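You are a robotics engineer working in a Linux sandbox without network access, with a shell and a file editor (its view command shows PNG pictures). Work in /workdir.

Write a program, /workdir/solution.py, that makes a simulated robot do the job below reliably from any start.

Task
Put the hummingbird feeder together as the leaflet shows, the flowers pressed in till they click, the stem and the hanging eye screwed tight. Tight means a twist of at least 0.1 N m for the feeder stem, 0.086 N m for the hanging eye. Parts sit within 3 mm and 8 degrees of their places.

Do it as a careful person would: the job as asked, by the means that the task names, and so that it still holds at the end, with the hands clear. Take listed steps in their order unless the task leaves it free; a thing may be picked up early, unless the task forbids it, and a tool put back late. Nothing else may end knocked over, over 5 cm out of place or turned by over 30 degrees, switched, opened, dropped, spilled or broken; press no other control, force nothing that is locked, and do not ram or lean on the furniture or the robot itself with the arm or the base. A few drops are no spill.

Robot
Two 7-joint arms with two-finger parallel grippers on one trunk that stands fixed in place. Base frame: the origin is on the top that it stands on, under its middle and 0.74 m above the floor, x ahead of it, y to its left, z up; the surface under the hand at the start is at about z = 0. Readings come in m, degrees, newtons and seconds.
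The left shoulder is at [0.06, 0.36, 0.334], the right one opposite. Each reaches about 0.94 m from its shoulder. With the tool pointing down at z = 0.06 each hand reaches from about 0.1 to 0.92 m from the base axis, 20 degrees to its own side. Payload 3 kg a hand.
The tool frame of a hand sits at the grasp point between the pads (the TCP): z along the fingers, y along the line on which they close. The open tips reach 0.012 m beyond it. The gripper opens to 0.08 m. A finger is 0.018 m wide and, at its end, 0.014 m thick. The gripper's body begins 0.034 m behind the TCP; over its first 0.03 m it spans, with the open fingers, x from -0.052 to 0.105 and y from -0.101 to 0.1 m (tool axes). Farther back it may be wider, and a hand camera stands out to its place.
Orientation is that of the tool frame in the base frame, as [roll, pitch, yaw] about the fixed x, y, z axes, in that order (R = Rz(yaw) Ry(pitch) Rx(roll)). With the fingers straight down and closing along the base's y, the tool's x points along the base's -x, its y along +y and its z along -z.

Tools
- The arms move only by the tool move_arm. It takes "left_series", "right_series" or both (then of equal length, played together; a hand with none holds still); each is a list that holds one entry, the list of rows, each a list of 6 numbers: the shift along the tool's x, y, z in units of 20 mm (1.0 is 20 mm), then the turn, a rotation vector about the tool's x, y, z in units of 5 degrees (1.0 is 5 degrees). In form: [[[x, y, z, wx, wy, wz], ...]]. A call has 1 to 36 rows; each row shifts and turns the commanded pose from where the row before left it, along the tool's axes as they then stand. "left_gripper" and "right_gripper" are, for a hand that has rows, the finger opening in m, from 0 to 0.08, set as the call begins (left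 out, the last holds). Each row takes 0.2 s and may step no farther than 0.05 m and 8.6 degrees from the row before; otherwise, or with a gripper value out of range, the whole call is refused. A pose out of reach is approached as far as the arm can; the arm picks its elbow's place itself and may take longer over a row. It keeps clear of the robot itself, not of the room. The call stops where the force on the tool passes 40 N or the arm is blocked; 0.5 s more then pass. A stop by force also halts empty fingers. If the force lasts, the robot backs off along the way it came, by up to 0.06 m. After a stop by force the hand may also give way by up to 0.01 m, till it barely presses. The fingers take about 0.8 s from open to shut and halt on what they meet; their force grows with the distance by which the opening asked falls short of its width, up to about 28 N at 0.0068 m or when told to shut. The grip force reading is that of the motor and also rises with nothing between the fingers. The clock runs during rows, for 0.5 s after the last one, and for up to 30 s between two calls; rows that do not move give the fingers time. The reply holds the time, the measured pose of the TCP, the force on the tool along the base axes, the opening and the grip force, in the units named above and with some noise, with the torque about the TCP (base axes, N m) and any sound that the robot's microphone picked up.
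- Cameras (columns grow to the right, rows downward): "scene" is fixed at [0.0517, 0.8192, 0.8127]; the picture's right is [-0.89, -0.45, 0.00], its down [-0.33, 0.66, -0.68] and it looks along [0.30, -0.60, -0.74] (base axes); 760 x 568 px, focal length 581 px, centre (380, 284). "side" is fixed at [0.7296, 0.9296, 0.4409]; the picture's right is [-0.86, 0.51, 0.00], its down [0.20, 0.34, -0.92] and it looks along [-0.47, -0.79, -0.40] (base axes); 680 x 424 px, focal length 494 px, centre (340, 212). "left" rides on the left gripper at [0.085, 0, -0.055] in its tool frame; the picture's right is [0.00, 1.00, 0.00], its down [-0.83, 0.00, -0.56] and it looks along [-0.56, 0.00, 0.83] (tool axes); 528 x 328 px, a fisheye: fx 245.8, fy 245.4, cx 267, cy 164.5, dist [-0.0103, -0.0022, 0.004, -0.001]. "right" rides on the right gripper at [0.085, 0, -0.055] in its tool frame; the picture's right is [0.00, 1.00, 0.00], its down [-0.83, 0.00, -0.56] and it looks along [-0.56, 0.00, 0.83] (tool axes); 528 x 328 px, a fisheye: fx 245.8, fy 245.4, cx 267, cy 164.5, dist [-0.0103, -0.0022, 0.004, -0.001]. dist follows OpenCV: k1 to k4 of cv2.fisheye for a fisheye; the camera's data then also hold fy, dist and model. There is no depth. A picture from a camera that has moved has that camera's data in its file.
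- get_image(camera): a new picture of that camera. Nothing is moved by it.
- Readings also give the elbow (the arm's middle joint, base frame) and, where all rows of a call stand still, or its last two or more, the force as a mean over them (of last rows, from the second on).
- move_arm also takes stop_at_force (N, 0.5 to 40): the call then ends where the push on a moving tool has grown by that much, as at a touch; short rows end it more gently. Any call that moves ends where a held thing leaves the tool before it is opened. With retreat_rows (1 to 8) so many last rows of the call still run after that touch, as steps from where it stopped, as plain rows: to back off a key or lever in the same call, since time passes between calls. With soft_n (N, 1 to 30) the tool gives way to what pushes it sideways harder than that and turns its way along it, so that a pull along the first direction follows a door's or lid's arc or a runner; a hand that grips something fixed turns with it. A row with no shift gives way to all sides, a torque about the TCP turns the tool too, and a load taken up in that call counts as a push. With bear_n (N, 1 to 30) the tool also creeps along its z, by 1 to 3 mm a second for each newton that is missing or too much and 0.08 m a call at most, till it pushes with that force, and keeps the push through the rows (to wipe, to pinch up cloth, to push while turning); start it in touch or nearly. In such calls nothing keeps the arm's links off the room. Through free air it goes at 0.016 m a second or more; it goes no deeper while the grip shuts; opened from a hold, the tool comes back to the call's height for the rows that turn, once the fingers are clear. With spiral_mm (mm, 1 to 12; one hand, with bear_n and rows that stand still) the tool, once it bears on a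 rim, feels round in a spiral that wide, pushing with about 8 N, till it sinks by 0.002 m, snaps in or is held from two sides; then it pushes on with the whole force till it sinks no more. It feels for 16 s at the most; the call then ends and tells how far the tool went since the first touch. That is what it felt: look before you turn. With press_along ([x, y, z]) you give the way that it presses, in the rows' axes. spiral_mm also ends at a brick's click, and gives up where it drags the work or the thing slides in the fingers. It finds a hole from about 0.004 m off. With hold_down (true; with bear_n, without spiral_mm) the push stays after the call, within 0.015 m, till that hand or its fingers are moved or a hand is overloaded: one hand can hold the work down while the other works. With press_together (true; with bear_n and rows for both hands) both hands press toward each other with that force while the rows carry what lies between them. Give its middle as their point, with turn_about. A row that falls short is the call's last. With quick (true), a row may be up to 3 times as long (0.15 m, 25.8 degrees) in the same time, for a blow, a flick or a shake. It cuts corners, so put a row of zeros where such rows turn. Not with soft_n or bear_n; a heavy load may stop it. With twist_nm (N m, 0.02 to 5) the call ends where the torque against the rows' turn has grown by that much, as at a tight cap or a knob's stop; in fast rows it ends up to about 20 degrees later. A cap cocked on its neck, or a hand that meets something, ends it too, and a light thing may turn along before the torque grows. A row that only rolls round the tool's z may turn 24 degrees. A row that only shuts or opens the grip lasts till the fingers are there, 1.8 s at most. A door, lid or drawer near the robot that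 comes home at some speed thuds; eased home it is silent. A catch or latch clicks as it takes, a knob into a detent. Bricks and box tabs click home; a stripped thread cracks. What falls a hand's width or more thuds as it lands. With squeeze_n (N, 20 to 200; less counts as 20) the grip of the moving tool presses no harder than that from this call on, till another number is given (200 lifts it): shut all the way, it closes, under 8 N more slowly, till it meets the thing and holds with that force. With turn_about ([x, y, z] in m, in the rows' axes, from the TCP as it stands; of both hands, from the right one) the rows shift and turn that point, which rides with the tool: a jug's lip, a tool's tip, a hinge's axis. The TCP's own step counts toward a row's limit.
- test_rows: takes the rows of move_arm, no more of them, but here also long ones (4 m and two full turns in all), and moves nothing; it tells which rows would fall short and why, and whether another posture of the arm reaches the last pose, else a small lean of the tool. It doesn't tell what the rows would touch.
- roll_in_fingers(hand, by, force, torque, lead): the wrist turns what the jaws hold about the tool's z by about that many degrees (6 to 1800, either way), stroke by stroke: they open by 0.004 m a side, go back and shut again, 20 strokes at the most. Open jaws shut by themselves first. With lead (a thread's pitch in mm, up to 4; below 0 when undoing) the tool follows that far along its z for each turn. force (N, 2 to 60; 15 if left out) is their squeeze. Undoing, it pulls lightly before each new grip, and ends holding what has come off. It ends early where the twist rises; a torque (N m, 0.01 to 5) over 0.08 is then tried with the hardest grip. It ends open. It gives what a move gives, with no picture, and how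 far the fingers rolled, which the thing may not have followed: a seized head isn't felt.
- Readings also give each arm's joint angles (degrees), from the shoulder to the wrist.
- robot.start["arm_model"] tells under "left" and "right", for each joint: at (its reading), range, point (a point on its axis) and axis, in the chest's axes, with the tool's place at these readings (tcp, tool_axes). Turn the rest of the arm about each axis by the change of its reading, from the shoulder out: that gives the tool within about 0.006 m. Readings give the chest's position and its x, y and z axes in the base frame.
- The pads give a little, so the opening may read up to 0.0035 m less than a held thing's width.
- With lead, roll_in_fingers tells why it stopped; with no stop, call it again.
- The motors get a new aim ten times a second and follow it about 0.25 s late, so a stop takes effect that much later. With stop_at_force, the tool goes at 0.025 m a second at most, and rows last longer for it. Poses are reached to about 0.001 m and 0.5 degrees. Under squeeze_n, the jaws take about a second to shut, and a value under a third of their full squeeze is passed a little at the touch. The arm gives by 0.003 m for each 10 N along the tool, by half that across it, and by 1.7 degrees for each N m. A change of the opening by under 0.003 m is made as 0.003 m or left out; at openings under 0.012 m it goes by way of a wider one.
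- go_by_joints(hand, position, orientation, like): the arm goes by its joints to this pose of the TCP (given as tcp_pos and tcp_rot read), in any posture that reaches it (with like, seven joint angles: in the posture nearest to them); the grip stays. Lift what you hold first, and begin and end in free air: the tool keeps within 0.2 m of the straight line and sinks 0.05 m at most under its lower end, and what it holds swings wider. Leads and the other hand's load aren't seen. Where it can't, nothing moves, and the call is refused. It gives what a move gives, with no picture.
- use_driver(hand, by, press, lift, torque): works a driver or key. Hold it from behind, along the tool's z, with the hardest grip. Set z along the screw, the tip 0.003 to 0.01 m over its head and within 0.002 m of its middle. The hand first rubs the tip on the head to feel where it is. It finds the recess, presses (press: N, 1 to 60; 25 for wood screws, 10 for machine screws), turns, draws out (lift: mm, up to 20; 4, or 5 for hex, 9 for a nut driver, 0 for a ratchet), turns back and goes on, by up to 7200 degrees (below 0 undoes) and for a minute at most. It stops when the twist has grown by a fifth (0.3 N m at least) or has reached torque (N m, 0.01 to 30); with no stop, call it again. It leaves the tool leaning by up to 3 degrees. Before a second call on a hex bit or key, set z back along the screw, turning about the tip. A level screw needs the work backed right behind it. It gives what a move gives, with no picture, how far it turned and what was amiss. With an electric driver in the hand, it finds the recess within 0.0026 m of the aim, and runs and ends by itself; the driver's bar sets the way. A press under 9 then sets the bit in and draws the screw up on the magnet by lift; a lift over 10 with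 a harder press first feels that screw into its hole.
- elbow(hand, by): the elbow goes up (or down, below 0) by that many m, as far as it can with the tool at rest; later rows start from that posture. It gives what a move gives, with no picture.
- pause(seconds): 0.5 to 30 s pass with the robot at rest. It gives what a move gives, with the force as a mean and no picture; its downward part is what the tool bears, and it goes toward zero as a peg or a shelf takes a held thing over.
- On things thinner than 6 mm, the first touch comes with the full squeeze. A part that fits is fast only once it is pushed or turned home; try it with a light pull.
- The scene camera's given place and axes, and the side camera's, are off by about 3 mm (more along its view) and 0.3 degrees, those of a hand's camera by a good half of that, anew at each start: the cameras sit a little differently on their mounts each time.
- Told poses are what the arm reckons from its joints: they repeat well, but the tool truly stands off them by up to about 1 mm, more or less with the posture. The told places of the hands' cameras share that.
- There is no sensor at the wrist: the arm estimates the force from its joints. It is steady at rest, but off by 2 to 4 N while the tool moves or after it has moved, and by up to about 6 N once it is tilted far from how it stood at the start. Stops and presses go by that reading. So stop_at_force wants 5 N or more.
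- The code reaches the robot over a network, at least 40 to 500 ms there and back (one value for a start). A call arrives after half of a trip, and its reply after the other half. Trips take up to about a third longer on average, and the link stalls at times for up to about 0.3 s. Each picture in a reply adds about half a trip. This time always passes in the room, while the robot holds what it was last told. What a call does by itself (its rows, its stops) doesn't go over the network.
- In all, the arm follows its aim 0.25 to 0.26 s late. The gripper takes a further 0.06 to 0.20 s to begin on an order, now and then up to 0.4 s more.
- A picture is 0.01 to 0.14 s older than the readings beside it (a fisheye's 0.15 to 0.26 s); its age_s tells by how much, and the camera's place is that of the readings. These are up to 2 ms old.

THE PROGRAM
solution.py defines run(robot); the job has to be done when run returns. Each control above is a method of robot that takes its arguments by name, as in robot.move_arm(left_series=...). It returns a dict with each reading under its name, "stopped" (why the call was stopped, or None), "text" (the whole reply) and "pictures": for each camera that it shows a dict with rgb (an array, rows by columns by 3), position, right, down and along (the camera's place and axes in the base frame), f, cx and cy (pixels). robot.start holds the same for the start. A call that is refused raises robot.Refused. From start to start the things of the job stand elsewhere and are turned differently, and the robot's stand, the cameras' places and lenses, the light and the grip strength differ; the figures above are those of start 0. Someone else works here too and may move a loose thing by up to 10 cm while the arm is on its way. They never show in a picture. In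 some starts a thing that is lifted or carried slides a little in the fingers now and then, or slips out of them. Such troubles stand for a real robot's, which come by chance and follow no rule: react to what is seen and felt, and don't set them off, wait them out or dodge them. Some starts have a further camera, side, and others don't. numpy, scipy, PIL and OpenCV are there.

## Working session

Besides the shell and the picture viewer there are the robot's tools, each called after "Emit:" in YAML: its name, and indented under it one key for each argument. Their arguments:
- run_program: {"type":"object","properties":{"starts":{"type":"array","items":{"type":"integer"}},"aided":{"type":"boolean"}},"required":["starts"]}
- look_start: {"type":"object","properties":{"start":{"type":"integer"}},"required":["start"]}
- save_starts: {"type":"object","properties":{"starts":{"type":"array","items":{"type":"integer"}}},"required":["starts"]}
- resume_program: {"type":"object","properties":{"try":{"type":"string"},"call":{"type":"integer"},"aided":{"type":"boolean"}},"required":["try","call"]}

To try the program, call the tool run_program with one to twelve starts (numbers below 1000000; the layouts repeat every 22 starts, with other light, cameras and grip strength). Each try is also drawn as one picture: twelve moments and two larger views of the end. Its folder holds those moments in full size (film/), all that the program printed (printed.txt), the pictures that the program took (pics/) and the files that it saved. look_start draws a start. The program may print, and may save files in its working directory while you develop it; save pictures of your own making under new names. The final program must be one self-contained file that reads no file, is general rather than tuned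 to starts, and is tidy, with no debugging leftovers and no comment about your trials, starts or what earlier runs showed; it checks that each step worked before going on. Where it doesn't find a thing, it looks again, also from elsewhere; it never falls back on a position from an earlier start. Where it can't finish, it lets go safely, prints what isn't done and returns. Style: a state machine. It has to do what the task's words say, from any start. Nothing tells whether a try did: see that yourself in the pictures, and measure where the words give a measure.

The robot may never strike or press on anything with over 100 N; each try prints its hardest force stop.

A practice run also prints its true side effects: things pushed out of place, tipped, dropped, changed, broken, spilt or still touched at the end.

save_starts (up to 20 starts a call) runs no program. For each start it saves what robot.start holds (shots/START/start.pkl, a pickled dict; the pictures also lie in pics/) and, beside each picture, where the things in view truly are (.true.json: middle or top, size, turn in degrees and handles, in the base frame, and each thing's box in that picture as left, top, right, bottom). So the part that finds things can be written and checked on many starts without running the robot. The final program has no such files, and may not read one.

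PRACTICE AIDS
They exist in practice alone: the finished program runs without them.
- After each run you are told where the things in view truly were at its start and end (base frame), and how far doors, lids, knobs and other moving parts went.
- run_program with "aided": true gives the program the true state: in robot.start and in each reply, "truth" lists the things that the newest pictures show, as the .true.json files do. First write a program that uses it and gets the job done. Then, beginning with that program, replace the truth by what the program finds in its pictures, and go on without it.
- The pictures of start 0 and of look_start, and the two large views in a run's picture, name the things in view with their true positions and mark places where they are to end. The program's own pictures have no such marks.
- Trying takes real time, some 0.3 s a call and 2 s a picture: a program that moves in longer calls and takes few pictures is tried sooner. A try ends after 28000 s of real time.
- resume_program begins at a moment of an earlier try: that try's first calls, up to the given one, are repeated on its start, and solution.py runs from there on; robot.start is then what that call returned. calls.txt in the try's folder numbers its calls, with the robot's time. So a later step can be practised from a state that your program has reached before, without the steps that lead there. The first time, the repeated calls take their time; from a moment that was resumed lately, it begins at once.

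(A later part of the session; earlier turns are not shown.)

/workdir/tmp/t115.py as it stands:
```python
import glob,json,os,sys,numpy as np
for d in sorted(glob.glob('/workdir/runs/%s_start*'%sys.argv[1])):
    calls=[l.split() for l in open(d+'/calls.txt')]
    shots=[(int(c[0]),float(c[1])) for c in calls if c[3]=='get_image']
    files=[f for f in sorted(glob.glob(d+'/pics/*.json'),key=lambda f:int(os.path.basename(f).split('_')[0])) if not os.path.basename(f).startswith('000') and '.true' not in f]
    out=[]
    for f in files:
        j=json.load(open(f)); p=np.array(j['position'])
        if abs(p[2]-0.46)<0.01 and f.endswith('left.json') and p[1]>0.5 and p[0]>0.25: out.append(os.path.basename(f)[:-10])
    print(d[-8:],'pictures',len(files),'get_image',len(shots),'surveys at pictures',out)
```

```bash
cd /workdir && df -h . | tail -1; du -sh runs; sed -n 60,460p src/p_job.py
```

```text
/dev/vda        252G   57G   25G  71% /
55G	runs
        self.arms, self.world = self.rig.arms, self.rig.world
        self.state = State.SURVEY
        self.thing = self.hand = self.seating = self.raked = None
        self.watching = False
        self.views, self.poor_views, self.troubles = [], [], []
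        self.surveys = self.slides = self.clearings = self.effort = 0
        self.facing = self.setback = None
        self.steps_at_review = STEPS

    def run(self):
        while self.state is not State.DONE:
            self.effort += 1
            if self.effort == PATIENCE:
                self.state = State.FINISH
            try:
                self.state = getattr(self, self.state.name.lower())()
            except (Setback, ValueError, IndexError) as setback:
                again = isinstance(setback, NoWay) and str(setback) != self.setback
                self.setback = str(setback)
                if self.effort >= PATIENCE:
                    self.state = State.DONE
                elif not again:
                    self.state = State.RECOVER

    @property
    def step(self):
        return self.world.steps_left()[0]

    @property
    def load(self):
        return self.rig.load[self.hand]

    def survey(self):
        """Looks over the table, and beside the robot too if the next part is missing. With a part
        in one hand, the other one only looks for the feeder."""
        world = self.world
        if not self.surveys:
            for hand in HANDS:
                T = self.arms.tool(hand)
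                self.arms.line(hand, moved(T, UP * (0.4 - T[2, 3])))
        self.surveys += 1
        if any(self.rig.load.values()):
            world.locate_feeder(world.chart(self.look_over_feeder(OTHER[self.hand])))
            return State.CHOOSE
        views = self.look_over(OVERLOOKS)
        world.survey(views)
        if self.facing is None:
            self.facing = heading(world.basin[:, 0])
        if world.steps_left() and not self.unfinished() and not self.options():
            world.survey(views + self.look_over(BESIDE_ROBOT))
        return State.CHOOSE

    def look_over(self, places):
        """Pictures from high above these places, each time a little off in another way."""
        rig, views = self.rig, []
        offset = np.array(OTHER_PLACES[(self.surveys - 1) % len(OTHER_PLACES)])
        for hand in places:
            rig.park(OTHER[hand])
            for place in places[hand]:
                reach = rig.reach(rig.space(hand), overlook(*(place + offset)))
                if reach and rig.try_travel(hand, reach):
                    views.append(rig.look(hand))
        if len(views) < 2:
            raise Setback("the arms find no place to look from")
        return views

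    def look_over_feeder(self, hand):
        return self.look_over({hand: (*self.world.basin[:2, 3], 0) + ROUND_FEEDER})

    def options(self):
        return [thing for thing in self.world.loose if self.step.part in thing.kinds]

    def cornered(self):
        """The later parts that have to come out from beside a shoulder before the stem, which is
        the only rake, is screwed in. One that was raked counts till it has been seen again."""
        return [thing for thing in self.world.loose
                if self.step.part is STEMS and thing.small and self.troubles_with(thing) < 7 and (
                    sleeve_gap(thing.centre[None]) < 0.05 or thing is self.raked and not thing.posed)]

    def unfinished(self):
        """The part that stands on its thread and is not yet tight, if there is one."""
        return next((thing for thing in self.world.seated if not thing.fast), None)

    def choose(self):
        """Goes on with the part in hand, or picks the loose thing that is likeliest to serve."""
        world = self.world
        if any(self.rig.load.values()):
            fit_to_seat = self.load.thing.part is self.step.part and self.load.setbacks < 3
            return State.ALIGN if fit_to_seat and not self.cornered() else State.PUT_DOWN
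        if world.steps_left() != self.steps_at_review:
            return State.REVIEW
        if not world.steps_left():
            return State.FINISH
        world.stuck, self.thing = None, self.unfinished()
        if self.thing:
            return State.SCREW if self.thing.to_turn > 0 else State.TIGHTEN
        if cramping(world.basin[:2, 3]) > 0.025 and self.slides < 3 and not world.count(COVERS):
            return State.SLIDE_FEEDER
        if not self.options():
            raise Setback(f"no {self.step.part.name} is to be seen")
        self.thing = min(self.cornered() or self.options(), key=lambda thing: (
            self.troubles_with(thing) + np.linalg.norm(thing.centre - world.basin[:3, 3])))
        return State.INSPECT

    def slide_feeder(self):
        """Slides the feeder away from the robot, so that the hands get to all its sockets, or away
        from a stuck thing. By its stem it is carried just off the table."""
        rig, arms, world, handle = self.rig, self.arms, self.world, self.world.handle()
        self.slides += 1
        plan, world.stuck = plan_slide(rig, handle), None
        if plan is None:
            return State.CHOOSE
        hand = self.hand = plan.hand
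        rig.park(OTHER[hand])
        rig.travel(hand, plan.reach)
        if handle.part is BASINS:
            fit = best_fit(BASIN, [world.basin], [rig.look(hand)], world.known([BASIN]))
            if fit.support < 0.4:
                raise Setback("the basin cannot be made out")
            handle.T = fit.T
        else:
            world.follow_feeder([rig.look(hand)])
        self.close_on(handle.part, handle.T @ plan.grip.T, plan)
        start, rise = arms.aim[hand], UP * PULL / 2 * (handle.part is STEMS)
        for way in (rise, plan.way, -rise):
            if way.any():
                arms.line(hand, moved(arms.aim[hand], way), stop_at_force=15)
        world.move_feeder(pose((arms.aim[hand] - start)[:3, 3] * (1, 1, 0)), start[:3, 3])
        self.let_go(plan.opening)
        return State.SURVEY

    def troubles_with(self, thing):
        return sum(np.linalg.norm(thing.centre - place) < 0.03 for place in self.troubles)

    def look_at(self, thing, choices, unlike=()):
        """A picture of the thing by the handier camera, from elsewhere than those other views."""
        rig, centre, screens = self.rig, thing.centre, self.world.known([thing])
        reaches = {hand: rig.viewpoint(rig.own_space(hand), centre, choices, screens,
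                                       lambda eye: likeness(eye, centre, unlike)) for hand in HANDS}
        hand = min(HANDS, key=lambda hand: reaches[hand].cost + 0.7 * rig.is_parked(hand)
                   if reaches[hand] else np.inf)
        rig.park(OTHER[hand])
        rig.travel(hand, reaches[hand])
        return rig.look(hand)

    def inspect(self):
        """Finds out from two sides how the thing and its neighbours lie."""
        world, thing = self.world, self.thing
        farther = 0.0 if thing.small else 0.06
        self.views = []
        for choices in (TOP_VIEWS, SIDE_VIEWS):
            self.views.append(self.look_at(thing, [(d + farther, *more) for d, *more in choices],
                                           self.views + self.poor_views[-4:]))
            if len(self.views) == 1:
                world.restock(self.views, thing.centre)
                if thing not in world.loose:
                    return State.CHOOSE
        near = [other for other in world.loose if other is not thing and other.small
                and np.linalg.norm((other.centre - thing.centre)[:2]) < 0.1 + farther]
        found = world.identify(thing, self.views)
        if sum(world.identify(other, self.views) for other in near) and not found:
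            found = world.identify(thing, self.views)
        self.poor_views = [] if found and len(thing.kinds) == 1 else self.poor_views + self.views
        if not found:
            raise Setback(f"the {thing.part.name} cannot be made out")
        due = thing.part is self.step.part and not self.cornered()
        if world.stuck or thing in self.cornered() or (due and not self.accept()):
            return State.FETCH
        self.troubles.append(thing.centre)
        return State.CHOOSE

    def fetch(self):
        """Takes the thing, after a last look from just above it."""
        rig, arms, world, thing = self.rig, self.arms, self.world, self.thing
        plan = plan_fetch(rig, self.step, thing)
        if plan is None:
            return State.MAKE_ROOM
        hand = self.hand = plan.hand
        rig.park(OTHER[hand])
        rig.travel(hand, plan.reach)
        views, blockers = [rig.look(hand)] + self.views, world.known([thing])
        fit = refine([Fit(thing.part.shape, thing.T, (3, 3, 0.7, 2, 2, 4))], views, blockers, slack=1)
        T = fit.T @ plan.grip.T
        rig.failed_poses.append((hand, T))
        if fit.supports[0] < 0.6 and appraise(fit, thing.part, views[:1], blockers).purities[0] < 0.3:
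            self.troubles.append(thing.centre)
            return State.INSPECT
        self.close_on(thing.part, T, plan)
        world.loose.remove(thing)
        rig.load[hand] = Load(thing, inv(arms.tool(hand)) @ fit.T, arms.opening(hand))
        low, high = way_up(thing, T, plan.rise)
        arms.line(hand, low)
        arms.shut(hand)
        arms.line(hand, high)
        rig.check_hold(hand)
        rig.failed_poses.pop()
        as_planned = (-3 * MM < arms.opening(hand) - plan.grip.width < 2 * MM
                      and self.find_load([rig.look(hand)]).supports.max() > 0.4)
        return {plan_seat: State.ALIGN, plan_meeting: State.HAND_OVER, plan_sweep: State.RAKE,
                plan_laying: State.PUT_DOWN}[plan.onward if as_planned else plan_laying]

    def close_on(self, part, T, plan):
        """Brings the fingers round the part, to this tool pose, and shuts them: only lightly in an
        awkward grip, which may wedge the part against the table."""
        arms, hand = self.arms, self.hand
        arms.line(hand, T @ shift(z=-0.03), opening=plan.opening)
        arms.line(hand, T, stop_at_force=10)
        if gap_between(arms.tool(hand), T)[0] > 4 * MM:
            raise Setback(f"the fingers met something at the {part.name}")
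        arms.shut(hand, FULL_SQUEEZE if plan.grip.fitting else LIGHT_SQUEEZE)
        if arms.opening(hand) < 1.5 * MM:
            raise Setback(f"the fingers missed the {part.name}")

    def make_room(self):
        """No hand can take the thing. Its fellows go first, which may clear the way; after that
        its helpers are tried in turn. If one of these is stuck too, all may be looked over anew."""
        world, thing = self.world, self.thing
        helpful = helpers(self.rig, world.stuck or thing)
        if not helpful or (world.stuck and self.clearings % 2 == 0):
            raise Setback(f"there is no room to take the {thing.part.name}")
        self.troubles.append(thing.centre)
        if world.stuck or self.troubles_with(thing) < 2:
            return State.CHOOSE
        world.stuck, self.thing = thing, helpful[self.clearings % len(helpful)]
        self.clearings += 1
        return State.INSPECT if self.thing in world.loose else State.SLIDE_FEEDER

    def rake(self):
        """Pushes the stuck thing into the open with the nut of the stem."""
        rig, arms, hand, stuck = self.rig, self.arms, self.hand, self.world.stuck
        plan = plan_sweep(rig, self.step, hand, self.load)
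        if plan:
            planned = self.load.T
            rig.park(OTHER[hand])
            rig.travel(hand, plan.reach)
            self.find_load([rig.look(hand)])
            slid = plan.poses[0][:3, :3] @ (self.load.T - planned)[:3, 3]
            for T in plan.poses:
                if not arms.line(hand, moved(T, -slid), stop_at_force=12):
                    break
            short = np.linalg.norm((plan.poses[-1] - arms.aim[hand])[:2, 3])
            stuck.T, stuck.posed = pose(stuck.centre + plan.way * max(plan.length - short, 0)), False
            rig.failed_poses.append((hand, plan.nut))
            self.raked = stuck
            arms.line(hand, lifted(arms.aim[hand]))
            rig.check_hold(hand)
            self.find_load([rig.look(hand)])
        return State.PUT_DOWN

    def find_load(self, views):
        """Corrects the pose of the part in the hand, which may have slid or turned there; gives
        its pose in the first view."""
        tool, load, blockers = self.arms.tool(self.hand), self.load, self.world.known()

        def slid(x=0, z=0, degrees=0):
            T = shift(x * MM, 0, z * MM) @ turn(1, degrees) @ load.T
            return refine([load.expect(tool, T, SLID)], views, blockers, slack=1.5)

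        fit, other = refine([load.fit(tool)], views, blockers, slack=1.5), slid()
        if max(fit.supports.min(), other.supports.min()) < 0.6:
            other = max([other] + [slid(*guess) for guess in SLIDES], key=Fit.merit)
        if other.merit() > 1.3 * fit.merit() and other.supports.max() > 0.4:
            fit, load.taken = other, inv(tool) @ other.T
        if fit.supports.max() > 0.4:
            load.T = inv(tool) @ fit.T
        return fit

    def put_down(self):
        """Lays the part down in the open, from where it can be taken in a better way."""
        rig, arms, hand, load = self.rig, self.arms, self.hand, self.load
        plan = plan_laying(rig, self.step, hand, load)
        if plan is None:
            raise Setback(f"there is no room to lay the {load.thing.part.name} down")
        rig.park(OTHER[hand])
        rig.travel(hand, plan.reach)
        arms.line(hand, moved(plan.T, UP * 0.015))
        arms.line(hand, plan.T, stop_at_force=8)
        arms.grip(hand, plan.opening)
        rig.load[hand] = self.world.stuck = None
        thing = self.thing = load.thing
        thing.T = arms.tool(hand) @ load.T
        if thing.small:
            thing.T, thing.posed = pose(thing.centre), False
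        self.world.loose.append(thing)
        rig.layings.append(thing.centre[:2])
        arms.line(hand, arms.aim[hand] @ shift(z=-WITHDRAW))
        arms.line(hand, moved(arms.aim[hand], UP * 0.03), opening=WIDE_OPEN)
        return State.INSPECT

    def hand_over(self):
        """Passes the part to the other hand, which takes it by its upper end."""
        rig, arms, giver, load = self.rig, self.arms, self.hand, self.load
        plan = plan_meeting(rig, self.step, giver, load)
        if plan is None:
            return State.PUT_DOWN
        taker = plan.hand
        rig.park(taker)
        rig.travel(giver, plan.giving)
        rig.travel(taker, plan.reach)
        for back in (0.03, 0.0):
            fit = self.find_load([rig.look(taker), rig.look(giver)])
            if fit.supports.max() < 0.4:
                raise Setback(f"the {load.thing.part.name} cannot be made out in the hand")
            T = fit.T @ plan.grip.T
            if not arms.line(taker, T @ shift(z=-back), opening=plan.opening, stop_at_force=8):
                raise Setback(f"the fingers met something at the {load.thing.part.name}")
        arms.shut(taker)
        if not -4 * MM < arms.opening(taker) - plan.grip.width < 3 * MM:
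            raise Setback(f"the fingers missed the {load.thing.part.name}")
        arms.grip(giver, load.width + 9 * MM)
        rig.load[giver] = None
        rig.load[taker] = Load(load.thing, inv(arms.tool(taker)) @ fit.T, arms.opening(taker))
        self.hand = taker
        arms.line(giver, arms.aim[giver] @ shift(z=-STANDOFF))
        arms.grip(giver, WIDE_OPEN)
        rig.check_hold(taker)
        self.find_load([rig.look(taker), rig.look(giver)])
        return State.RAKE if self.world.stuck else State.ALIGN

    def seat_pose(self, height):
        """The tool pose that holds the part so far above its seat."""
        seat = self.world.base(self.step) @ self.seating.place
        if self.step.spins is ANY_SPIN:
            held = self.arms.tool(self.hand) @ self.load.T
            seat = seat @ turn(2, heading((inv(seat) @ held)[:, 0]))
        return moved(seat @ inv(self.load.T), UP * height)

    def align(self):
        """Brings the part over its place; both cameras tell how it stands to that place."""
        rig, arms, world, step, hand = self.rig, self.arms, self.world, self.step, self.hand
        self.seating = plan_seat(rig, step, hand, self.load)
        if self.seating is None:
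            return State.HAND_OVER
        rig.park(OTHER[hand])
        rig.travel(hand, self.seating.reach)
        entry = moved(world.base(step) @ self.seating.place, UP * (step.depth + 3 * MM))[:3, 3]
        if step.thread:
            arms.wind(hand, entry, min(20 - arms.wrist_room(hand, -1), -1))
        self.watch(entry)
        for height in (HOVER, 0.008):
            arms.line(hand, self.seat_pose(step.depth + height))
            rig.check_hold(hand)
            self.measure()
        arms.line(hand, self.seat_pose(step.depth + 3 * MM))
        return State.INSERT

    def watch(self, entry):
        """Puts the other hand's camera where it sees the point from the side."""
        rig, hand = self.rig, self.hand
        space = rig.space(OTHER[hand])
        way = [self.seat_pose(z) for z in np.linspace(self.seating.slide, self.step.depth + HOVER, 4)]
        holder = [body for T in way for body in hand_shapes(T, self.seating.opening)]
        space.other_hand += holder + [(PALM, way[0] @ shift(z=-WITHDRAW))]
        if self.step.thread:
            space.other_hand += [(PALM, wound(way[0], entry, a)) for a in range(30, 360, 30)]
        low = self.seat_pose(self.step.depth)
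        own = unit((apply(low, CAMERA_MOUNT[:3, 3]) - entry) * (1, 1, 0))
        for _ in range(9):
            reach = rig.viewpoint(
                space, entry, LOW_VIEWS, self.world.known() + hand_shapes(low, self.load.width),
                lambda eye: (1.5 * (own @ unit((eye - entry) * (1, 1, 0))) ** 2
                             + likeness(eye, entry, self.poor_views[-2:])))
            in_view = reach is not None and reach.cost < 7
            self.watching = in_view and rig.try_travel(OTHER[hand], reach)
            if self.watching or not in_view:
                break

    def both_views(self):
        hands = (self.hand, OTHER[self.hand]) if self.watching else (self.hand,)
        return [self.rig.look(hand) for hand in hands]

    def fit_with_base(self, fit, views):
        """Refines the fit of the part together with one of its base, which it gives."""
        shape = self.step.base
        under = Fit(shape, self.world.base(self.step), ON_TABLE)
        refine([fit, under], views, [body for body in self.world.known([self.thing])
                                     if body[0] is not shape], slack=1.5)
        return under

    def measure(self):
        """Corrects the pose of the part in the hand and that of the feeder by new pictures."""
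        views = self.both_views()
        self.find_load(views)
        tool = self.arms.tool(self.hand)
        held = self.load.fit(tool)
        under = self.fit_with_base(held, views)
        if held.supports.max() < 0.2 or (under.supports.max() < 0.28 and self.step.base is BASIN):
            self.poor_views += views[1:]
            raise Setback(f"the {self.step.part.name} and its place cannot be made out")
        if held.supports.max() > 0.4:
            self.load.T = inv(tool) @ held.T
        if under.supports.max() > 0.4 or self.step.base is BASIN:
            self.world.move_feeder(under.T @ inv(under.guess), held.T[:3, 3])
        else:
            self.world.follow_feeder(views)

    def height(self):
        """How far above its seat the part in the hand is."""
        return self.arms.tool(self.hand)[2, 3] - self.seat_pose(0)[2, 3]

    def insert(self):
```

```bash
cd /workdir && du -shc runs/053_* | tail -1; du -shc runs/054_* | tail -1; cp -r src tmp/src_055 && cp solution.py tmp/final_055.py
```

```text
744M	total
7.9G	total
```

Emit:
run_program:
  starts: [499,500,501,502,503,504,505,507,508,509,510,511]

```text
start 499: the program ran to its end; ended at 2187 s after 1409 calls; force stops 0; side effects: none; picture: runs/055_start499/film.png
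truly, at the start (base frame, m): feeder basin middle [0.326, 0.204, 0.032], turned -92.0 degrees; feeder cover middle [0.258, 0.441, 0.011], turned -102.0 degrees; perch middle [0.131, 0.133, 0.009], turned -62.0 degrees; perch middle [0.512, -0.037, 0.009], turned 52.0 degrees; perch middle [0.48, 0.11, 0.009], turned -76.0 degrees; perch middle [0.289, -0.314, 0.009], turned -85.0 degrees; rain guard middle [0.666, 0.555, 0.024], turned -27.0 degrees; bead middle [0.399, 0.529, 0.009], turned -49.0 degrees; ant moat middle [0.327, 0.635, 0.015], turned 78.0 degrees; feeding flower middle [0.216, 0.0, 0.012], turned 111.0 degrees; feeding flower middle [0.334, 0.055, 0.012], turned -137.0 degrees; feeding flower middle [0.183, -0.137, 0.012], turned -3.0 degrees; feeding flower middle [0.206, -0.252, 0.012], turned 156.0 degrees; feeder stem middle [0.408, -0.068, 0.081], turned -90.0 degrees; hanging eye middle [0.527, 0.294, 0.012], turned 79.0 degrees; leaflet middle [0.666, 0.173, 0.133], turned -90.0 degrees
truly, at the end (base frame, m): feeder basin middle [0.347, 0.228, 0.032], turned -92.0 degrees; feeder cover middle [0.347, 0.228, 0.045], turned 178.0 degrees; perch middle [0.342, 0.124, 0.028], turned -92.0 degrees; perch middle [0.243, 0.232, 0.028], turned 178.0 degrees; perch middle [0.45, 0.223, 0.028], turned -2.0 degrees; perch middle [0.351, 0.331, 0.028], turned 88.0 degrees; rain guard middle [0.347, 0.228, 0.126], turned -154.0 degrees; bead middle [0.347, 0.228, 0.159], turned -133.0 degrees; ant moat middle [0.347, 0.228, 0.183], turned -22.0 degrees; feeding flower middle [0.4, 0.226, 0.044], turned 108.0 degrees; feeding flower middle [0.345, 0.175, 0.044], turned -124.0 degrees; feeding flower middle [0.348, 0.281, 0.044], turned 79.0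 degrees; feeding flower middle [0.294, 0.229, 0.044], turned 169.0 degrees; feeder stem middle [0.347, 0.228, 0.131], turned 76.0 degrees; hanging eye middle [0.347, 0.228, 0.218], turned -152.0 degrees; short herb box middle [0.407, -0.887, 0.086], turned -90.0 degrees

start 500: the program ran to its end; ended at 1751 s after 1119 calls; force stops 0; side effects: none; picture: runs/055_start500/film.png
truly, at the start (base frame, m): feeder basin middle [0.289, 0.186, 0.032], turned 179.0 degrees; feeder cover middle [0.216, 0.42, 0.011], turned 76.0 degrees; perch middle [0.556, -0.169, 0.009], turned -34.0 degrees; perch middle [0.073, -0.203, 0.009], turned 88.0 degrees; perch middle [0.435, -0.215, 0.025], turned 118.0 degrees; perch middle [0.173, -0.182, 0.009], turned -62.0 degrees; rain guard middle [0.565, 0.416, 0.024], turned -85.0 degrees; bead middle [0.41, 0.573, 0.009], turned 55.0 degrees; ant moat middle [0.219, 0.586, 0.015], turned -153.0 degrees; feeding flower middle [0.456, -0.019, 0.012], turned 28.0 degrees; feeding flower middle [0.487, 0.102, 0.012], turned 117.0 degrees; feeding flower middle [0.407, 0.096, 0.012], turned -64.0 degrees; feeding flower middle [0.201, -0.078, 0.012], turned 58.0 degrees; feeder stem middle [0.408, -0.068, 0.081], turned -90.0 degrees; hanging eye middle [0.364, 0.491, 0.012], turned 28.0 degrees; leaflet middle [0.661, 0.101, 0.133], turned -86.0 degrees
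truly, at the end (base frame, m): feeder basin middle [0.289, 0.195, 0.032], turned 179.0 degrees; feeder cover middle [0.29, 0.194, 0.045], turned 0.0 degrees; perch middle [0.29, 0.298, 0.028], turned 89.0 degrees; perch middle [0.186, 0.195, 0.028], turned 179.0 degrees; perch middle [0.289, 0.091, 0.028], turned -91.0 degrees; perch middle [0.393, 0.194, 0.028], turned -1.0 degrees; rain guard middle [0.29, 0.194, 0.126], turned -172.0 degrees; bead middle [0.29, 0.195, 0.159], turned -27.0 degrees; ant moat middle [0.289, 0.195, 0.183], turned 96.0 degrees; feeding flower middle [0.237, 0.194, 0.044], turned -150.0 degrees; feeding flower middle [0.343, 0.194, 0.044], turned 89.0 degrees; feeding flower middle [0.29, 0.141, 0.044], turned 120.0 degrees; feeding flower middle [0.289, 0.247, 0.044], turned 78.0 degrees; feeder stem middle [0.289, 0.195, 0.131], turned -33.0 degrees; hanging eye middle [0.289, 0.195, 0.218], turned -151.0 degrees; short herb box middle [0.407, -0.887, 0.086], turned -90.0 degrees

start 501: the program ran to its end; ended at 1453 s after 973 calls; force stops 0; side effects: none; picture: runs/055_start501/film.png
truly, at the start (base frame, m): feeder basin middle [0.342, 0.072, 0.032], turned -91.0 degrees; feeder cover middle [0.365, 0.3, 0.011], turned -173.0 degrees; perch middle [0.492, -0.195, 0.009], turned -88.0 degrees; perch middle [0.35, -0.438, 0.009], turned -73.0 degrees; perch middle [0.477, -0.026, 0.009], turned 160.0 degrees; perch middle [0.338, -0.317, 0.026], turned -90.0 degrees; rain guard middle [0.596, 0.379, 0.024], turned 82.0 degrees; bead middle [0.258, 0.594, 0.009], turned 122.0 degrees; ant moat middle [0.354, 0.438, 0.015], turned 15.0 degrees; feeding flower middle [0.452, -0.244, 0.012],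 turned 93.0 degrees; feeding flower middle [0.232, -0.372, 0.012], turned -136.0 degrees; feeding flower middle [0.2, -0.049, 0.012], turned -62.0 degrees; feeding flower middle [0.214, -0.128, 0.012], turned -39.0 degrees; feeder stem middle [0.408, -0.168, 0.081], turned -90.0 degrees; hanging eye middle [0.282, 0.497, 0.012], turned -121.0 degrees; leaflet middle [0.654, 0.032, 0.133], turned -94.0 degrees
truly, at the end (base frame, m): feeder basin middle [0.343, 0.07, 0.032], turned -92.0 degrees; feeder cover middle [0.343, 0.069, 0.045], turned 179.0 degrees; perch middle [0.34, -0.034, 0.028], turned -92.0 degrees; perch middle [0.346, 0.173, 0.028], turned 88.0 degrees; perch middle [0.24, 0.073, 0.028], turned 178.0 degrees; perch middle [0.447, 0.067, 0.028], turned -2.0 degrees; rain guard middle [0.344, 0.07, 0.126], turned -30.0 degrees; bead middle [0.343, 0.07, 0.159], turned 60.0 degrees; ant moat middle [0.343, 0.07, 0.183], turned -54.0 degrees; feeding flower middle [0.344, 0.122, 0.044], turned 139.0 degrees; feeding flower middle [0.29, 0.071, 0.044], turned -172.0 degrees; feeding flower middle [0.396, 0.068, 0.044], turned -49.0 degrees; feeding flower middle [0.342, 0.016, 0.044], turned 99.0 degrees; feeder stem middle [0.343, 0.07, 0.131], turned -61.0 degrees; hanging eye middle [0.343, 0.07, 0.218], turned -165.0 degrees

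start 502: the program ran to its end; ended at 1474 s after 1071 calls; force stops 0; side effects: none; picture: runs/055_start502/film.png
truly, at the start (base frame, m): feeder basin middle [0.335, -0.224, 0.032], turned -92.0 degrees; feeder cover middle [0.217, 0.064, 0.011], turned 43.0 degrees; perch middle [0.499, -0.376, 0.009], turned 167.0 degrees; perch middle [0.534, -0.151, 0.009], turned 32.0 degrees; perch middle [0.112, -0.63, 0.009], turned 27.0 degrees; perch middle [0.325, -0.727, 0.009], turned -61.0 degrees; rain guard middle [0.43, 0.043, 0.024], turned -105.0 degrees; bead middle [0.516, 0.217, 0.009], turned 24.0 degrees; ant moat middle [0.294, 0.236, 0.015], turned 20.0 degrees; feeding flower middle [0.19, -0.255, 0.012], turned 106.0 degrees; feeding flower middle [0.214, -0.463, 0.012], turned -77.0 degrees; feeding flower middle [0.504, -0.469, 0.012], turned -154.0 degrees; feeding flower middle [0.458, -0.578, 0.012], turned -11.0 degrees; feeder stem middle [0.416, -0.473, 0.081], turned -92.0 degrees; hanging eye middle [0.433, -0.082, 0.012], turned -163.0 degrees; drying block middle [0.342, -0.508, 0.013], turned -92.0 degrees
truly, at the end (base frame, m): feeder basin middle [0.331, -0.232, 0.032], turned -92.0 degrees; feeder cover middle [0.331, -0.232, 0.045], turned -2.0 degrees; perch middle [0.227, -0.228, 0.028], turned 178.0 degrees; perch middle [0.434, -0.235, 0.028], turned -2.0 degrees; perch middle [0.334, -0.129, 0.028], turned 88.0 degrees; perch middle [0.327, -0.336, 0.028], turned -92.0 degrees; rain guard middle [0.331, -0.233, 0.126], turned -125.0 degrees; bead middle [0.331, -0.233, 0.159], turned -19.0 degrees; ant moat middle [0.331, -0.232, 0.183], turned -47.0 degrees; feeding flower middle [0.333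, -0.179, 0.044], turned 160.0 degrees; feeding flower middle [0.329, -0.285, 0.044], turned -22.0 degrees; feeding flower middle [0.384, -0.234, 0.044], turned -93.0 degrees; feeding flower middle [0.278, -0.229, 0.044], turned 7.0 degrees; feeder stem middle [0.331, -0.232, 0.131], turned -26.0 degrees; hanging eye middle [0.331, -0.232, 0.218], turned 160.0 degrees; drying block middle [0.342, -0.508, 0.013], turned -92.0 degrees

start 503: the program ran to its end; ended at 1613 s after 1063 calls; force stops 0; side effects: none; picture: runs/055_start503/film.png
truly, at the start (base frame, m): feeder basin middle [0.347, 0.038, 0.032], turned -89.0 degrees; feeder cover middle [0.289, 0.337, 0.011], turned -75.0 degrees; perch middle [0.096, -0.198, 0.009], turned 180.0 degrees; perch middle [0.419, -0.442, 0.009], turned -64.0 degrees; perch middle [0.115, -0.078, 0.009], turned -56.0 degrees; perch middle [0.186, -0.437, 0.009], turned -159.0 degrees; rain guard middle [0.51, 0.316, 0.024], turned -100.0 degrees; bead middle [0.386, 0.208, 0.009], turned -16.0 degrees; ant moat middle [0.312, 0.485, 0.015], turned -74.0 degrees; feeding flower middle [0.473, -0.238, 0.012], turned -118.0 degrees; feeding flower middle [0.54, -0.064, 0.012], turned -48.0 degrees; feeding flower middle [0.456, -0.135, 0.012], turned -77.0 degrees; feeding flower middle [0.196, -0.261, 0.012], turned 25.0 degrees; feeder stem middle [0.406, -0.205, 0.081], turned -90.0 degrees; hanging eye middle [0.388, 0.483, 0.012], turned -72.0 degrees; leaflet middle [0.679, -0.044, 0.133], turned -89.0 degrees
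truly, at the end (base frame, m): feeder basin middle [0.442, 0.045, 0.032], turned -89.0 degrees; feeder cover middle [0.442, 0.044, 0.045], turned -90.0 degrees; perch middle [0.545, 0.047, 0.028], turned 1.0 degrees; perch middle [0.443, -0.059, 0.028], turned -89.0 degrees; perch middle [0.44, 0.148, 0.028], turned 91.0 degrees; perch middle [0.338, 0.043, 0.028], turned -179.0 degrees; rain guard middle [0.441, 0.044, 0.126], turned -166.0 degrees; bead middle [0.441, 0.045, 0.159], turned -39.0 degrees; ant moat middle [0.441, 0.045, 0.183], turned -20.0 degrees; feeding flower middle [0.495, 0.045, 0.044], turned -88.0 degrees; feeding flower middle [0.441, 0.097, 0.044], turned -19.0 degrees; feeding flower middle [0.389, 0.044, 0.044], turned -70.0 degrees; feeding flower middle [0.442, -0.009, 0.044], turned 57.0 degrees; feeder stem middle [0.442, 0.045, 0.131], turned 31.0 degrees; hanging eye middle [0.442, 0.045, 0.218], turned -177.0 degrees

start 504: the program ran to its end; ended at 1688 s after 1095 calls; force stops 0; side effects: none; picture: runs/055_start504/film.png
truly, at the start (base frame, m): feeder basin middle [0.17, 0.174, 0.032], turned 84.0 degrees; feeder cover middle [0.335, 0.43, 0.011], turned -3.0 degrees; perch middle [0.18, -0.158, 0.009], turned -134.0 degrees; perch middle [0.362, -0.083, 0.026], turned -90.0 degrees; perch middle [0.512, 0.001, 0.009], turned -62.0 degrees; perch middle [0.135, -0.222, 0.009], turned 55.0 degrees; rain guard middle [0.446, 0.196, 0.024], turned 14.0 degrees; bead middle [0.499, 0.498, 0.009], turned -133.0 degrees; ant moat middle [0.452, 0.602, 0.015], turned -139.0 degrees; feeding flower middle [0.294, -0.303, 0.012], turned 54.0 degrees; feeding flower middle [0.427, 0.048, 0.012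], turned -53.0 degrees; feeding flower middle [0.176, -0.004, 0.012], turned 37.0 degrees; feeding flower middle [0.474, -0.131, 0.012], turned 156.0 degrees; feeder stem middle [0.432, -0.07, 0.081], turned -90.0 degrees; hanging eye middle [0.469, 0.722, 0.012], turned -33.0 degrees; leaflet middle [0.661, 0.137, 0.133], turned -94.0 degrees
truly, at the end (base frame, m): feeder basin middle [0.235, 0.174, 0.032], turned 76.0 degrees; feeder cover middle [0.235, 0.174, 0.045], turned 76.0 degrees; perch middle [0.212, 0.073, 0.028], turned -104.0 degrees; perch middle [0.336, 0.15, 0.028], turned -14.0 degrees; perch middle [0.135, 0.198, 0.028], turned 166.0 degrees; perch middle [0.259, 0.275, 0.028], turned 76.0 degrees; rain guard middle [0.236, 0.174, 0.126], turned 22.0 degrees; bead middle [0.236, 0.174, 0.159], turned 136.0 degrees; ant moat middle [0.235, 0.174, 0.183], turned 110.0 degrees; feeding flower middle [0.184, 0.186, 0.044], turned 97.0 degrees; feeding flower middle [0.287, 0.161, 0.044], turned -50.0 degrees; feeding flower middle [0.223, 0.122, 0.044], turned -155.0 degrees; feeding flower middle [0.248, 0.225, 0.044], turned 46.0 degrees; feeder stem middle [0.235, 0.174, 0.131], turned 69.0 degrees; hanging eye middle [0.235, 0.174, 0.218], turned -156.0 degrees; short herb box middle [0.407, -0.887, 0.086], turned -90.0 degrees

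start 505: the program ran to its end; ended at 1430 s after 1001 calls; force stops 0; side effects: none; picture: runs/055_start505/film.png
truly, at the start (base frame, m): feeder basin middle [0.369, 0.215, 0.032], turned 159.0 degrees; feeder cover middle [0.22, 0.468, 0.011], turned -104.0 degrees; perch middle [0.464, -0.314, 0.009], turned 35.0 degrees; perch middle [0.185, -0.057, 0.009], turned 172.0 degrees; perch middle [0.117, -0.184, 0.009], turned 98.0 degrees; perch middle [0.146, 0.084, 0.009], turned -11.0 degrees; rain guard middle [0.594, 0.571, 0.024], turned -7.0 degrees; bead middle [0.353, 0.445, 0.009], turned -156.0 degrees; ant moat middle [0.119, 0.642, 0.015], turned -126.0 degrees; feeding flower middle [0.175, 0.195, 0.012], turned 94.0 degrees; feeding flower middle [0.504, -0.009, 0.012], turned 172.0 degrees; feeding flower middle [0.413, 0.068, 0.012], turned 179.0 degrees; feeding flower middle [0.299, -0.304, 0.012], turned -55.0 degrees; feeder stem middle [0.443, -0.068, 0.081], turned -90.0 degrees; hanging eye middle [0.327, 0.618, 0.012], turned -110.0 degrees; leaflet middle [0.676, 0.204, 0.133], turned -91.0 degrees
truly, at the end (base frame, m): feeder basin middle [0.372, 0.217, 0.032], turned 159.0 degrees; feeder cover middle [0.372, 0.216, 0.045], turned -111.0 degrees; perch middle [0.335, 0.12, 0.028], turned -111.0 degrees; perch middle [0.275, 0.254, 0.028], turned 159.0 degrees; perch middle [0.409, 0.313, 0.028], turned 69.0 degrees; perch middle [0.468, 0.18, 0.028], turned -21.0 degrees; rain guard middle [0.372, 0.216, 0.126], turned -96.0 degrees; bead middle [0.372, 0.216, 0.159], turned 176.0 degrees; ant moat middle [0.372, 0.217, 0.183], turned 161.0 degrees; feeding flower middle [0.421, 0.197, 0.044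], turned 10.0 degrees; feeding flower middle [0.391, 0.265, 0.044], turned -121.0 degrees; feeding flower middle [0.353, 0.166, 0.044], turned -22.0 degrees; feeding flower middle [0.323, 0.235, 0.044], turned -32.0 degrees; feeder stem middle [0.372, 0.217, 0.131], turned 56.0 degrees; hanging eye middle [0.372, 0.217, 0.218], turned 92.0 degrees; short herb box middle [0.407, -0.887, 0.086], turned -90.0 degrees

start 507: the program ran to its end; ended at 1690 s after 1083 calls; force stops 0; side effects: none; picture: runs/055_start507/film.png
truly, at the start (base frame, m): feeder basin middle [0.219, 0.169, 0.032], turned 160.0 degrees; feeder cover middle [0.262, 0.422, 0.011], turned -103.0 degrees; perch middle [0.136, -0.143, 0.009], turned 68.0 degrees; perch middle [0.415, 0.073, 0.009], turned -25.0 degrees; perch middle [0.529, -0.064, 0.009], turned -34.0 degrees; perch middle [0.474, -0.225, 0.009], turned -43.0 degrees; rain guard middle [0.46, 0.408, 0.024], turned -94.0 degrees; bead middle [0.63, 0.6, 0.009], turned -91.0 degrees; ant moat middle [0.261, 0.612, 0.015], turned 23.0 degrees; feeding flower middle [0.477, 0.18, 0.012], turned 70.0 degrees; feeding flower middle [0.332, 0.002, 0.012], turned 172.0 degrees; feeding flower middle [0.167, -0.036, 0.012], turned -15.0 degrees; feeding flower middle [0.188, -0.291, 0.012], turned -136.0 degrees; feeder stem middle [0.408, -0.118, 0.081], turned -90.0 degrees; hanging eye middle [0.452, 0.529, 0.012], turned -127.0 degrees; leaflet middle [0.667, 0.103, 0.133], turned -93.0 degrees
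truly, at the end (base frame, m): feeder basin middle [0.253, 0.13, 0.032], turned 160.0 degrees; feeder cover middle [0.253, 0.13, 0.045], turned -24.0 degrees; perch middle [0.156, 0.166, 0.028], turned 160.0 degrees; perch middle [0.217, 0.033, 0.028], turned -110.0 degrees; perch middle [0.35, 0.095, 0.028], turned -20.0 degrees; perch middle [0.289, 0.227, 0.028], turned 70.0 degrees; rain guard middle [0.253, 0.13, 0.126], turned -141.0 degrees; bead middle [0.253, 0.13, 0.159], turned -89.0 degrees; ant moat middle [0.253, 0.13, 0.183], turned -57.0 degrees; feeding flower middle [0.274, 0.178, 0.044], turned 95.0 degrees; feeding flower middle [0.231, 0.081, 0.044], turned 162.0 degrees; feeding flower middle [0.301, 0.109, 0.044], turned 4.0 degrees; feeding flower middle [0.204, 0.151, 0.044], turned -138.0 degrees; feeder stem middle [0.253, 0.13, 0.131], turned 34.0 degrees; hanging eye middle [0.253, 0.13, 0.218], turned -154.0 degrees

start 508: the program ran to its end; ended at 1502 s after 924 calls; force stops 0; side effects: none; picture: runs/055_start508/film.png
truly, at the start (base frame, m): feeder basin middle [0.347, 0.003, 0.032], turned -99.0 degrees; feeder cover middle [0.131, 0.155, 0.011], turned -86.0 degrees; perch middle [0.338, -0.213, 0.026], turned -90.0 degrees; perch middle [0.335, -0.499, 0.009], turned -25.0 degrees; perch middle [0.506, -0.23, 0.009], turned 101.0 degrees; perch middle [0.511, -0.135, 0.009], turned -99.0 degrees; rain guard middle [0.363, 0.229, 0.024], turned -61.0 degrees; bead middle [0.343, 0.372, 0.009], turned -159.0 degrees; ant moat middle [0.363, 0.49, 0.015], turned -167.0 degrees; feeding flower middle [0.192, -0.121, 0.012], turned 140.0 degrees; feeding flower middle [0.477, -0.321, 0.012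], turned 42.0 degrees; feeding flower middle [0.235, -0.476, 0.012], turned 117.0 degrees; feeding flower middle [0.171, -0.212, 0.012], turned -86.0 degrees; feeder stem middle [0.408, -0.268, 0.081], turned -90.0 degrees; hanging eye middle [0.478, 0.404, 0.012], turned 70.0 degrees; leaflet middle [0.682, 0.052, 0.133], turned -90.0 degrees
truly, at the end (base frame, m): feeder basin middle [0.362, 0.015, 0.032], turned -106.0 degrees; feeder cover middle [0.362, 0.016, 0.045], turned -106.0 degrees; perch middle [0.262, 0.044, 0.028], turned 164.0 degrees; perch middle [0.461, -0.014, 0.028], turned -16.0 degrees; perch middle [0.39, 0.115, 0.028], turned 74.0 degrees; perch middle [0.333, -0.084, 0.028], turned -106.0 degrees; rain guard middle [0.362, 0.015, 0.126], turned -24.0 degrees; bead middle [0.363, 0.015, 0.159], turned 129.0 degrees; ant moat middle [0.363, 0.015, 0.183], turned -108.0 degrees; feeding flower middle [0.413, 0.001, 0.044], turned 154.0 degrees; feeding flower middle [0.348, -0.035, 0.044], turned 82.0 degrees; feeding flower middle [0.377, 0.067, 0.044], turned -157.0 degrees; feeding flower middle [0.312, 0.03, 0.044], turned -127.0 degrees; feeder stem middle [0.362, 0.015, 0.131], turned 27.0 degrees; hanging eye middle [0.362, 0.015, 0.218], turned -174.0 degrees

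start 509: the program ran to its end; ended at 1500 s after 1018 calls; force stops 0; side effects: none; picture: runs/055_start509/film.png
truly, at the start (base frame, m): feeder basin middle [0.329, 0.118, 0.032], turned 5.0 degrees; feeder cover middle [0.312, 0.381, 0.011], turned -158.0 degrees; perch middle [0.498, 0.114, 0.009], turned 7.0 degrees; perch middle [0.316, -0.401, 0.009], turned -80.0 degrees; perch middle [0.118, -0.16, 0.009], turned -86.0 degrees; perch middle [0.402, -0.345, 0.014], turned 152.0 degrees; rain guard middle [0.557, 0.44, 0.024], turned -86.0 degrees; bead middle [0.303, 0.633, 0.009], turned -153.0 degrees; ant moat middle [0.409, 0.634, 0.015], turned 91.0 degrees; feeding flower middle [0.466, -0.039, 0.014], turned 21.0 degrees; feeding flower middle [0.342, -0.325, 0.012], turned -81.0 degrees; feeding flower middle [0.472, -0.109, 0.012], turned 159.0 degrees; feeding flower middle [0.232, -0.256, 0.012], turned -46.0 degrees; feeder stem middle [0.425, -0.115, 0.081], turned -91.0 degrees; hanging eye middle [0.505, 0.563, 0.012], turned -30.0 degrees; leaflet middle [0.674, 0.11, 0.133], turned -90.0 degrees
truly, at the end (base frame, m): feeder basin middle [0.33, 0.131, 0.032], turned 5.0 degrees; feeder cover middle [0.33, 0.132, 0.045], turned -175.0 degrees; perch middle [0.339, 0.028, 0.028], turned -85.0 degrees; perch middle [0.227, 0.122, 0.028], turned -175.0 degrees; perch middle [0.32, 0.234, 0.028], turned 95.0 degrees; perch middle [0.433, 0.14, 0.028], turned 5.0 degrees; rain guard middle [0.33, 0.131, 0.126], turned 179.0 degrees; bead middle [0.33, 0.131, 0.159], turned 142.0 degrees; ant moat middle [0.33, 0.131, 0.183], turned 15.0 degrees; feeding flower middle [0.334, 0.079, 0.044], turned 146.0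 degrees; feeding flower middle [0.383, 0.136, 0.044], turned -125.0 degrees; feeding flower middle [0.277, 0.127, 0.044], turned -105.0 degrees; feeder stem middle [0.33, 0.131, 0.131], turned 54.0 degrees; hanging eye middle [0.33, 0.131, 0.218], turned -154.0 degrees

start 510: the program ran to its end; ended at 1478 s after 1005 calls; force stops 0; side effects: none; picture: runs/055_start510/film.png
truly, at the start (base frame, m): feeder basin middle [0.34, 0.201, 0.032], turned -91.0 degrees; feeder cover middle [0.114, 0.521, 0.011], turned -167.0 degrees; perch middle [0.515, -0.002, 0.009], turned 67.0 degrees; perch middle [0.376, -0.284, 0.009], turned 108.0 degrees; perch middle [0.542, -0.219, 0.009], turned -48.0 degrees; perch middle [0.192, -0.082, 0.009], turned 88.0 degrees; rain guard middle [0.404, 0.436, 0.024], turned -15.0 degrees; bead middle [0.177, 0.648, 0.009], turned -60.0 degrees; ant moat middle [0.351, 0.674, 0.015], turned 59.0 degrees; feeding flower middle [0.195, -0.19, 0.012], turned -155.0 degrees; feeding flower middle [0.296, 0.054, 0.012], turned -153.0 degrees; feeding flower middle [0.413, 0.057, 0.012], turned -141.0 degrees; feeding flower middle [0.483, -0.111, 0.012], turned -125.0 degrees; feeder stem middle [0.408, -0.068, 0.081], turned -90.0 degrees; hanging eye middle [0.484, 0.57, 0.012], turned -27.0 degrees; leaflet middle [0.675, 0.182, 0.133], turned -92.0 degrees
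truly, at the end (base frame, m): feeder basin middle [0.337, 0.211, 0.032], turned -90.0 degrees; feeder cover middle [0.337, 0.211, 0.045], turned 89.0 degrees; perch middle [0.336, 0.108, 0.028], turned -90.0 degrees; perch middle [0.337, 0.315, 0.028], turned 90.0 degrees; perch middle [0.233, 0.212, 0.028], turned 180.0 degrees; perch middle [0.441, 0.211, 0.028], turned 0.0 degrees; rain guard middle [0.337, 0.211, 0.126], turned -51.0 degrees; bead middle [0.336, 0.212, 0.159], turned -146.0 degrees; ant moat middle [0.336, 0.212, 0.183], turned -33.0 degrees; feeding flower middle [0.338, 0.264, 0.044], turned 74.0 degrees; feeding flower middle [0.39, 0.21, 0.044], turned -152.0 degrees; feeding flower middle [0.336, 0.158, 0.044], turned 178.0 degrees; feeding flower middle [0.284, 0.212, 0.044], turned 109.0 degrees; feeder stem middle [0.337, 0.211, 0.131], turned 35.0 degrees; hanging eye middle [0.337, 0.211, 0.218], turned -156.0 degrees; short herb box middle [0.407, -0.887, 0.086], turned -90.0 degrees

start 511: the program ran to its end; ended at 1705 s after 1062 calls; force stops 0; side effects: none; picture: runs/055_start511/film.png
truly, at the start (base frame, m): feeder basin middle [0.354, 0.107, 0.032], turned -174.0 degrees; feeder cover middle [0.292, 0.314, 0.011], turned 91.0 degrees; perch middle [0.338, -0.113, 0.026], turned -90.0 degrees; perch middle [0.501, -0.105, 0.009], turned -59.0 degrees; perch middle [0.417, -0.056, 0.021], turned -42.0 degrees; perch middle [0.24, -0.367, 0.009], turned -29.0 degrees; rain guard middle [0.486, 0.324, 0.024], turned -95.0 degrees; bead middle [0.513, 0.18, 0.009], turned -173.0 degrees; ant moat middle [0.533, 0.511, 0.015], turned 17.0 degrees; feeding flower middle [0.199, -0.212,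 0.012], turned 119.0 degrees; feeding flower middle [0.316, -0.385, 0.012], turned 34.0 degrees; feeding flower middle [0.484, -0.203, 0.012], turned -74.0 degrees; feeding flower middle [0.217, -0.045, 0.012], turned 38.0 degrees; feeder stem middle [0.408, -0.168, 0.081], turned -90.0 degrees; hanging eye middle [0.218, 0.427, 0.012], turned -153.0 degrees; leaflet middle [0.66, 0.017, 0.133], turned -87.0 degrees
truly, at the end (base frame, m): feeder basin middle [0.36, 0.108, 0.032], turned -173.0 degrees; feeder cover middle [0.36, 0.108, 0.045], turned 97.0 degrees; perch middle [0.372, 0.005, 0.028], turned -83.0 degrees; perch middle [0.257, 0.096, 0.028], turned -173.0 degrees; perch middle [0.463, 0.12, 0.028], turned 7.0 degrees; perch middle [0.347, 0.211, 0.028], turned 97.0 degrees; rain guard middle [0.36, 0.108, 0.126], turned -168.0 degrees; bead middle [0.36, 0.108, 0.159], turned -87.0 degrees; ant moat middle [0.36, 0.109, 0.183], turned -39.0 degrees; feeding flower middle [0.307, 0.101, 0.044], turned -164.0 degrees; feeding flower middle [0.353, 0.161, 0.044], turned 139.0 degrees; feeding flower middle [0.413, 0.115, 0.044], turned -42.0 degrees; feeding flower middle [0.367, 0.055, 0.044], turned 27.0 degrees; feeder stem middle [0.36, 0.108, 0.131], turned -144.0 degrees; hanging eye middle [0.36, 0.108, 0.218], turned -160.0 degrees
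```

```bash
cd /workdir; cmp solution.py tmp/final_055.py && cmp solution.py runs/055_start509/solution.py && echo same; for d in runs/055_*; do echo "$d: $(cat $d/printed.txt | tr '\n' ' ')"; done; export OMP_NUM_THREADS=1 OPENBLAS_NUM_THREADS=1; python tmp/t115.py 055; cat tmp/t116.py; ls runs/055_start509 runs/055_start509/film
```

```text
same
runs/055_start499: 
runs/055_start500: 
runs/055_start501: 
runs/055_start502: 
runs/055_start503: 
runs/055_start504: 
runs/055_start505: 
runs/055_start507: 
runs/055_start508: 
runs/055_start509: 
runs/055_start510: 
runs/055_start511: 
start499 pictures 269 get_image 269 surveys at pictures ['007']
start500 pictures 242 get_image 242 surveys at pictures ['007', '490', '910']
start501 pictures 215 get_image 215 surveys at pictures ['007']
start502 pictures 232 get_image 232 surveys at pictures ['008', '305']
start503 pictures 227 get_image 227 surveys at pictures ['007', '333']
start504 pictures 230 get_image 230 surveys at pictures ['007', '049']
start505 pictures 220 get_image 220 surveys at pictures ['007']
start507 pictures 231 get_image 231 surveys at pictures ['007', '048', '773']
start508 pictures 208 get_image 208 surveys at pictures ['009']
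start509 pictures 227 get_image 227 surveys at pictures ['007', '864']
start510 pictures 222 get_image 222 surveys at pictures ['007', '478']
start511 pictures 229 get_image 229 surveys at pictures ['007']
exec(open('/workdir/tmp/lib.py').read())
name,a,b=sys.argv[1],int(sys.argv[2]),int(sys.argv[3]); ims=[]
for f in sorted(hand_pics(name),key=lambda f:int(f.split('_')[0])):
    n=int(f.split('_')[0])
    if a<=n<=b:
        j=json.load(open(f'/workdir/runs/{name}/pics/{f}.json'))
        if abs(j['position'][2]-0.46)<0.01: continue
        im=np.array(Image.open(f'/workdir/runs/{name}/pics/{f}.png').convert('RGB'))
        if len(sys.argv)>4: im=im[64:264,137:397]
        else: im=cv2.resize(im,(330,205),interpolation=cv2.INTER_AREA)
        im=np.ascontiguousarray(im); cv2.putText(im,f,(2,12),0,0.45,(255,255,255),1); ims.append(im); print(f,np.round(j['position'],2),end='; ')
grid(ims,5 if len(sys.argv)>4 else 4)
runs/055_start509:
calls.txt
film
film.png
pics
printed.txt
solution.py

runs/055_start509/film:
00_0s.png
01_60s.png
02_96s.png
03_154s.png
04_241s.png
05_380s.png
06_521s.png
07_715s.png
08_884s.png
09_1091s.png
10_1273s.png
11_1500s.png
```

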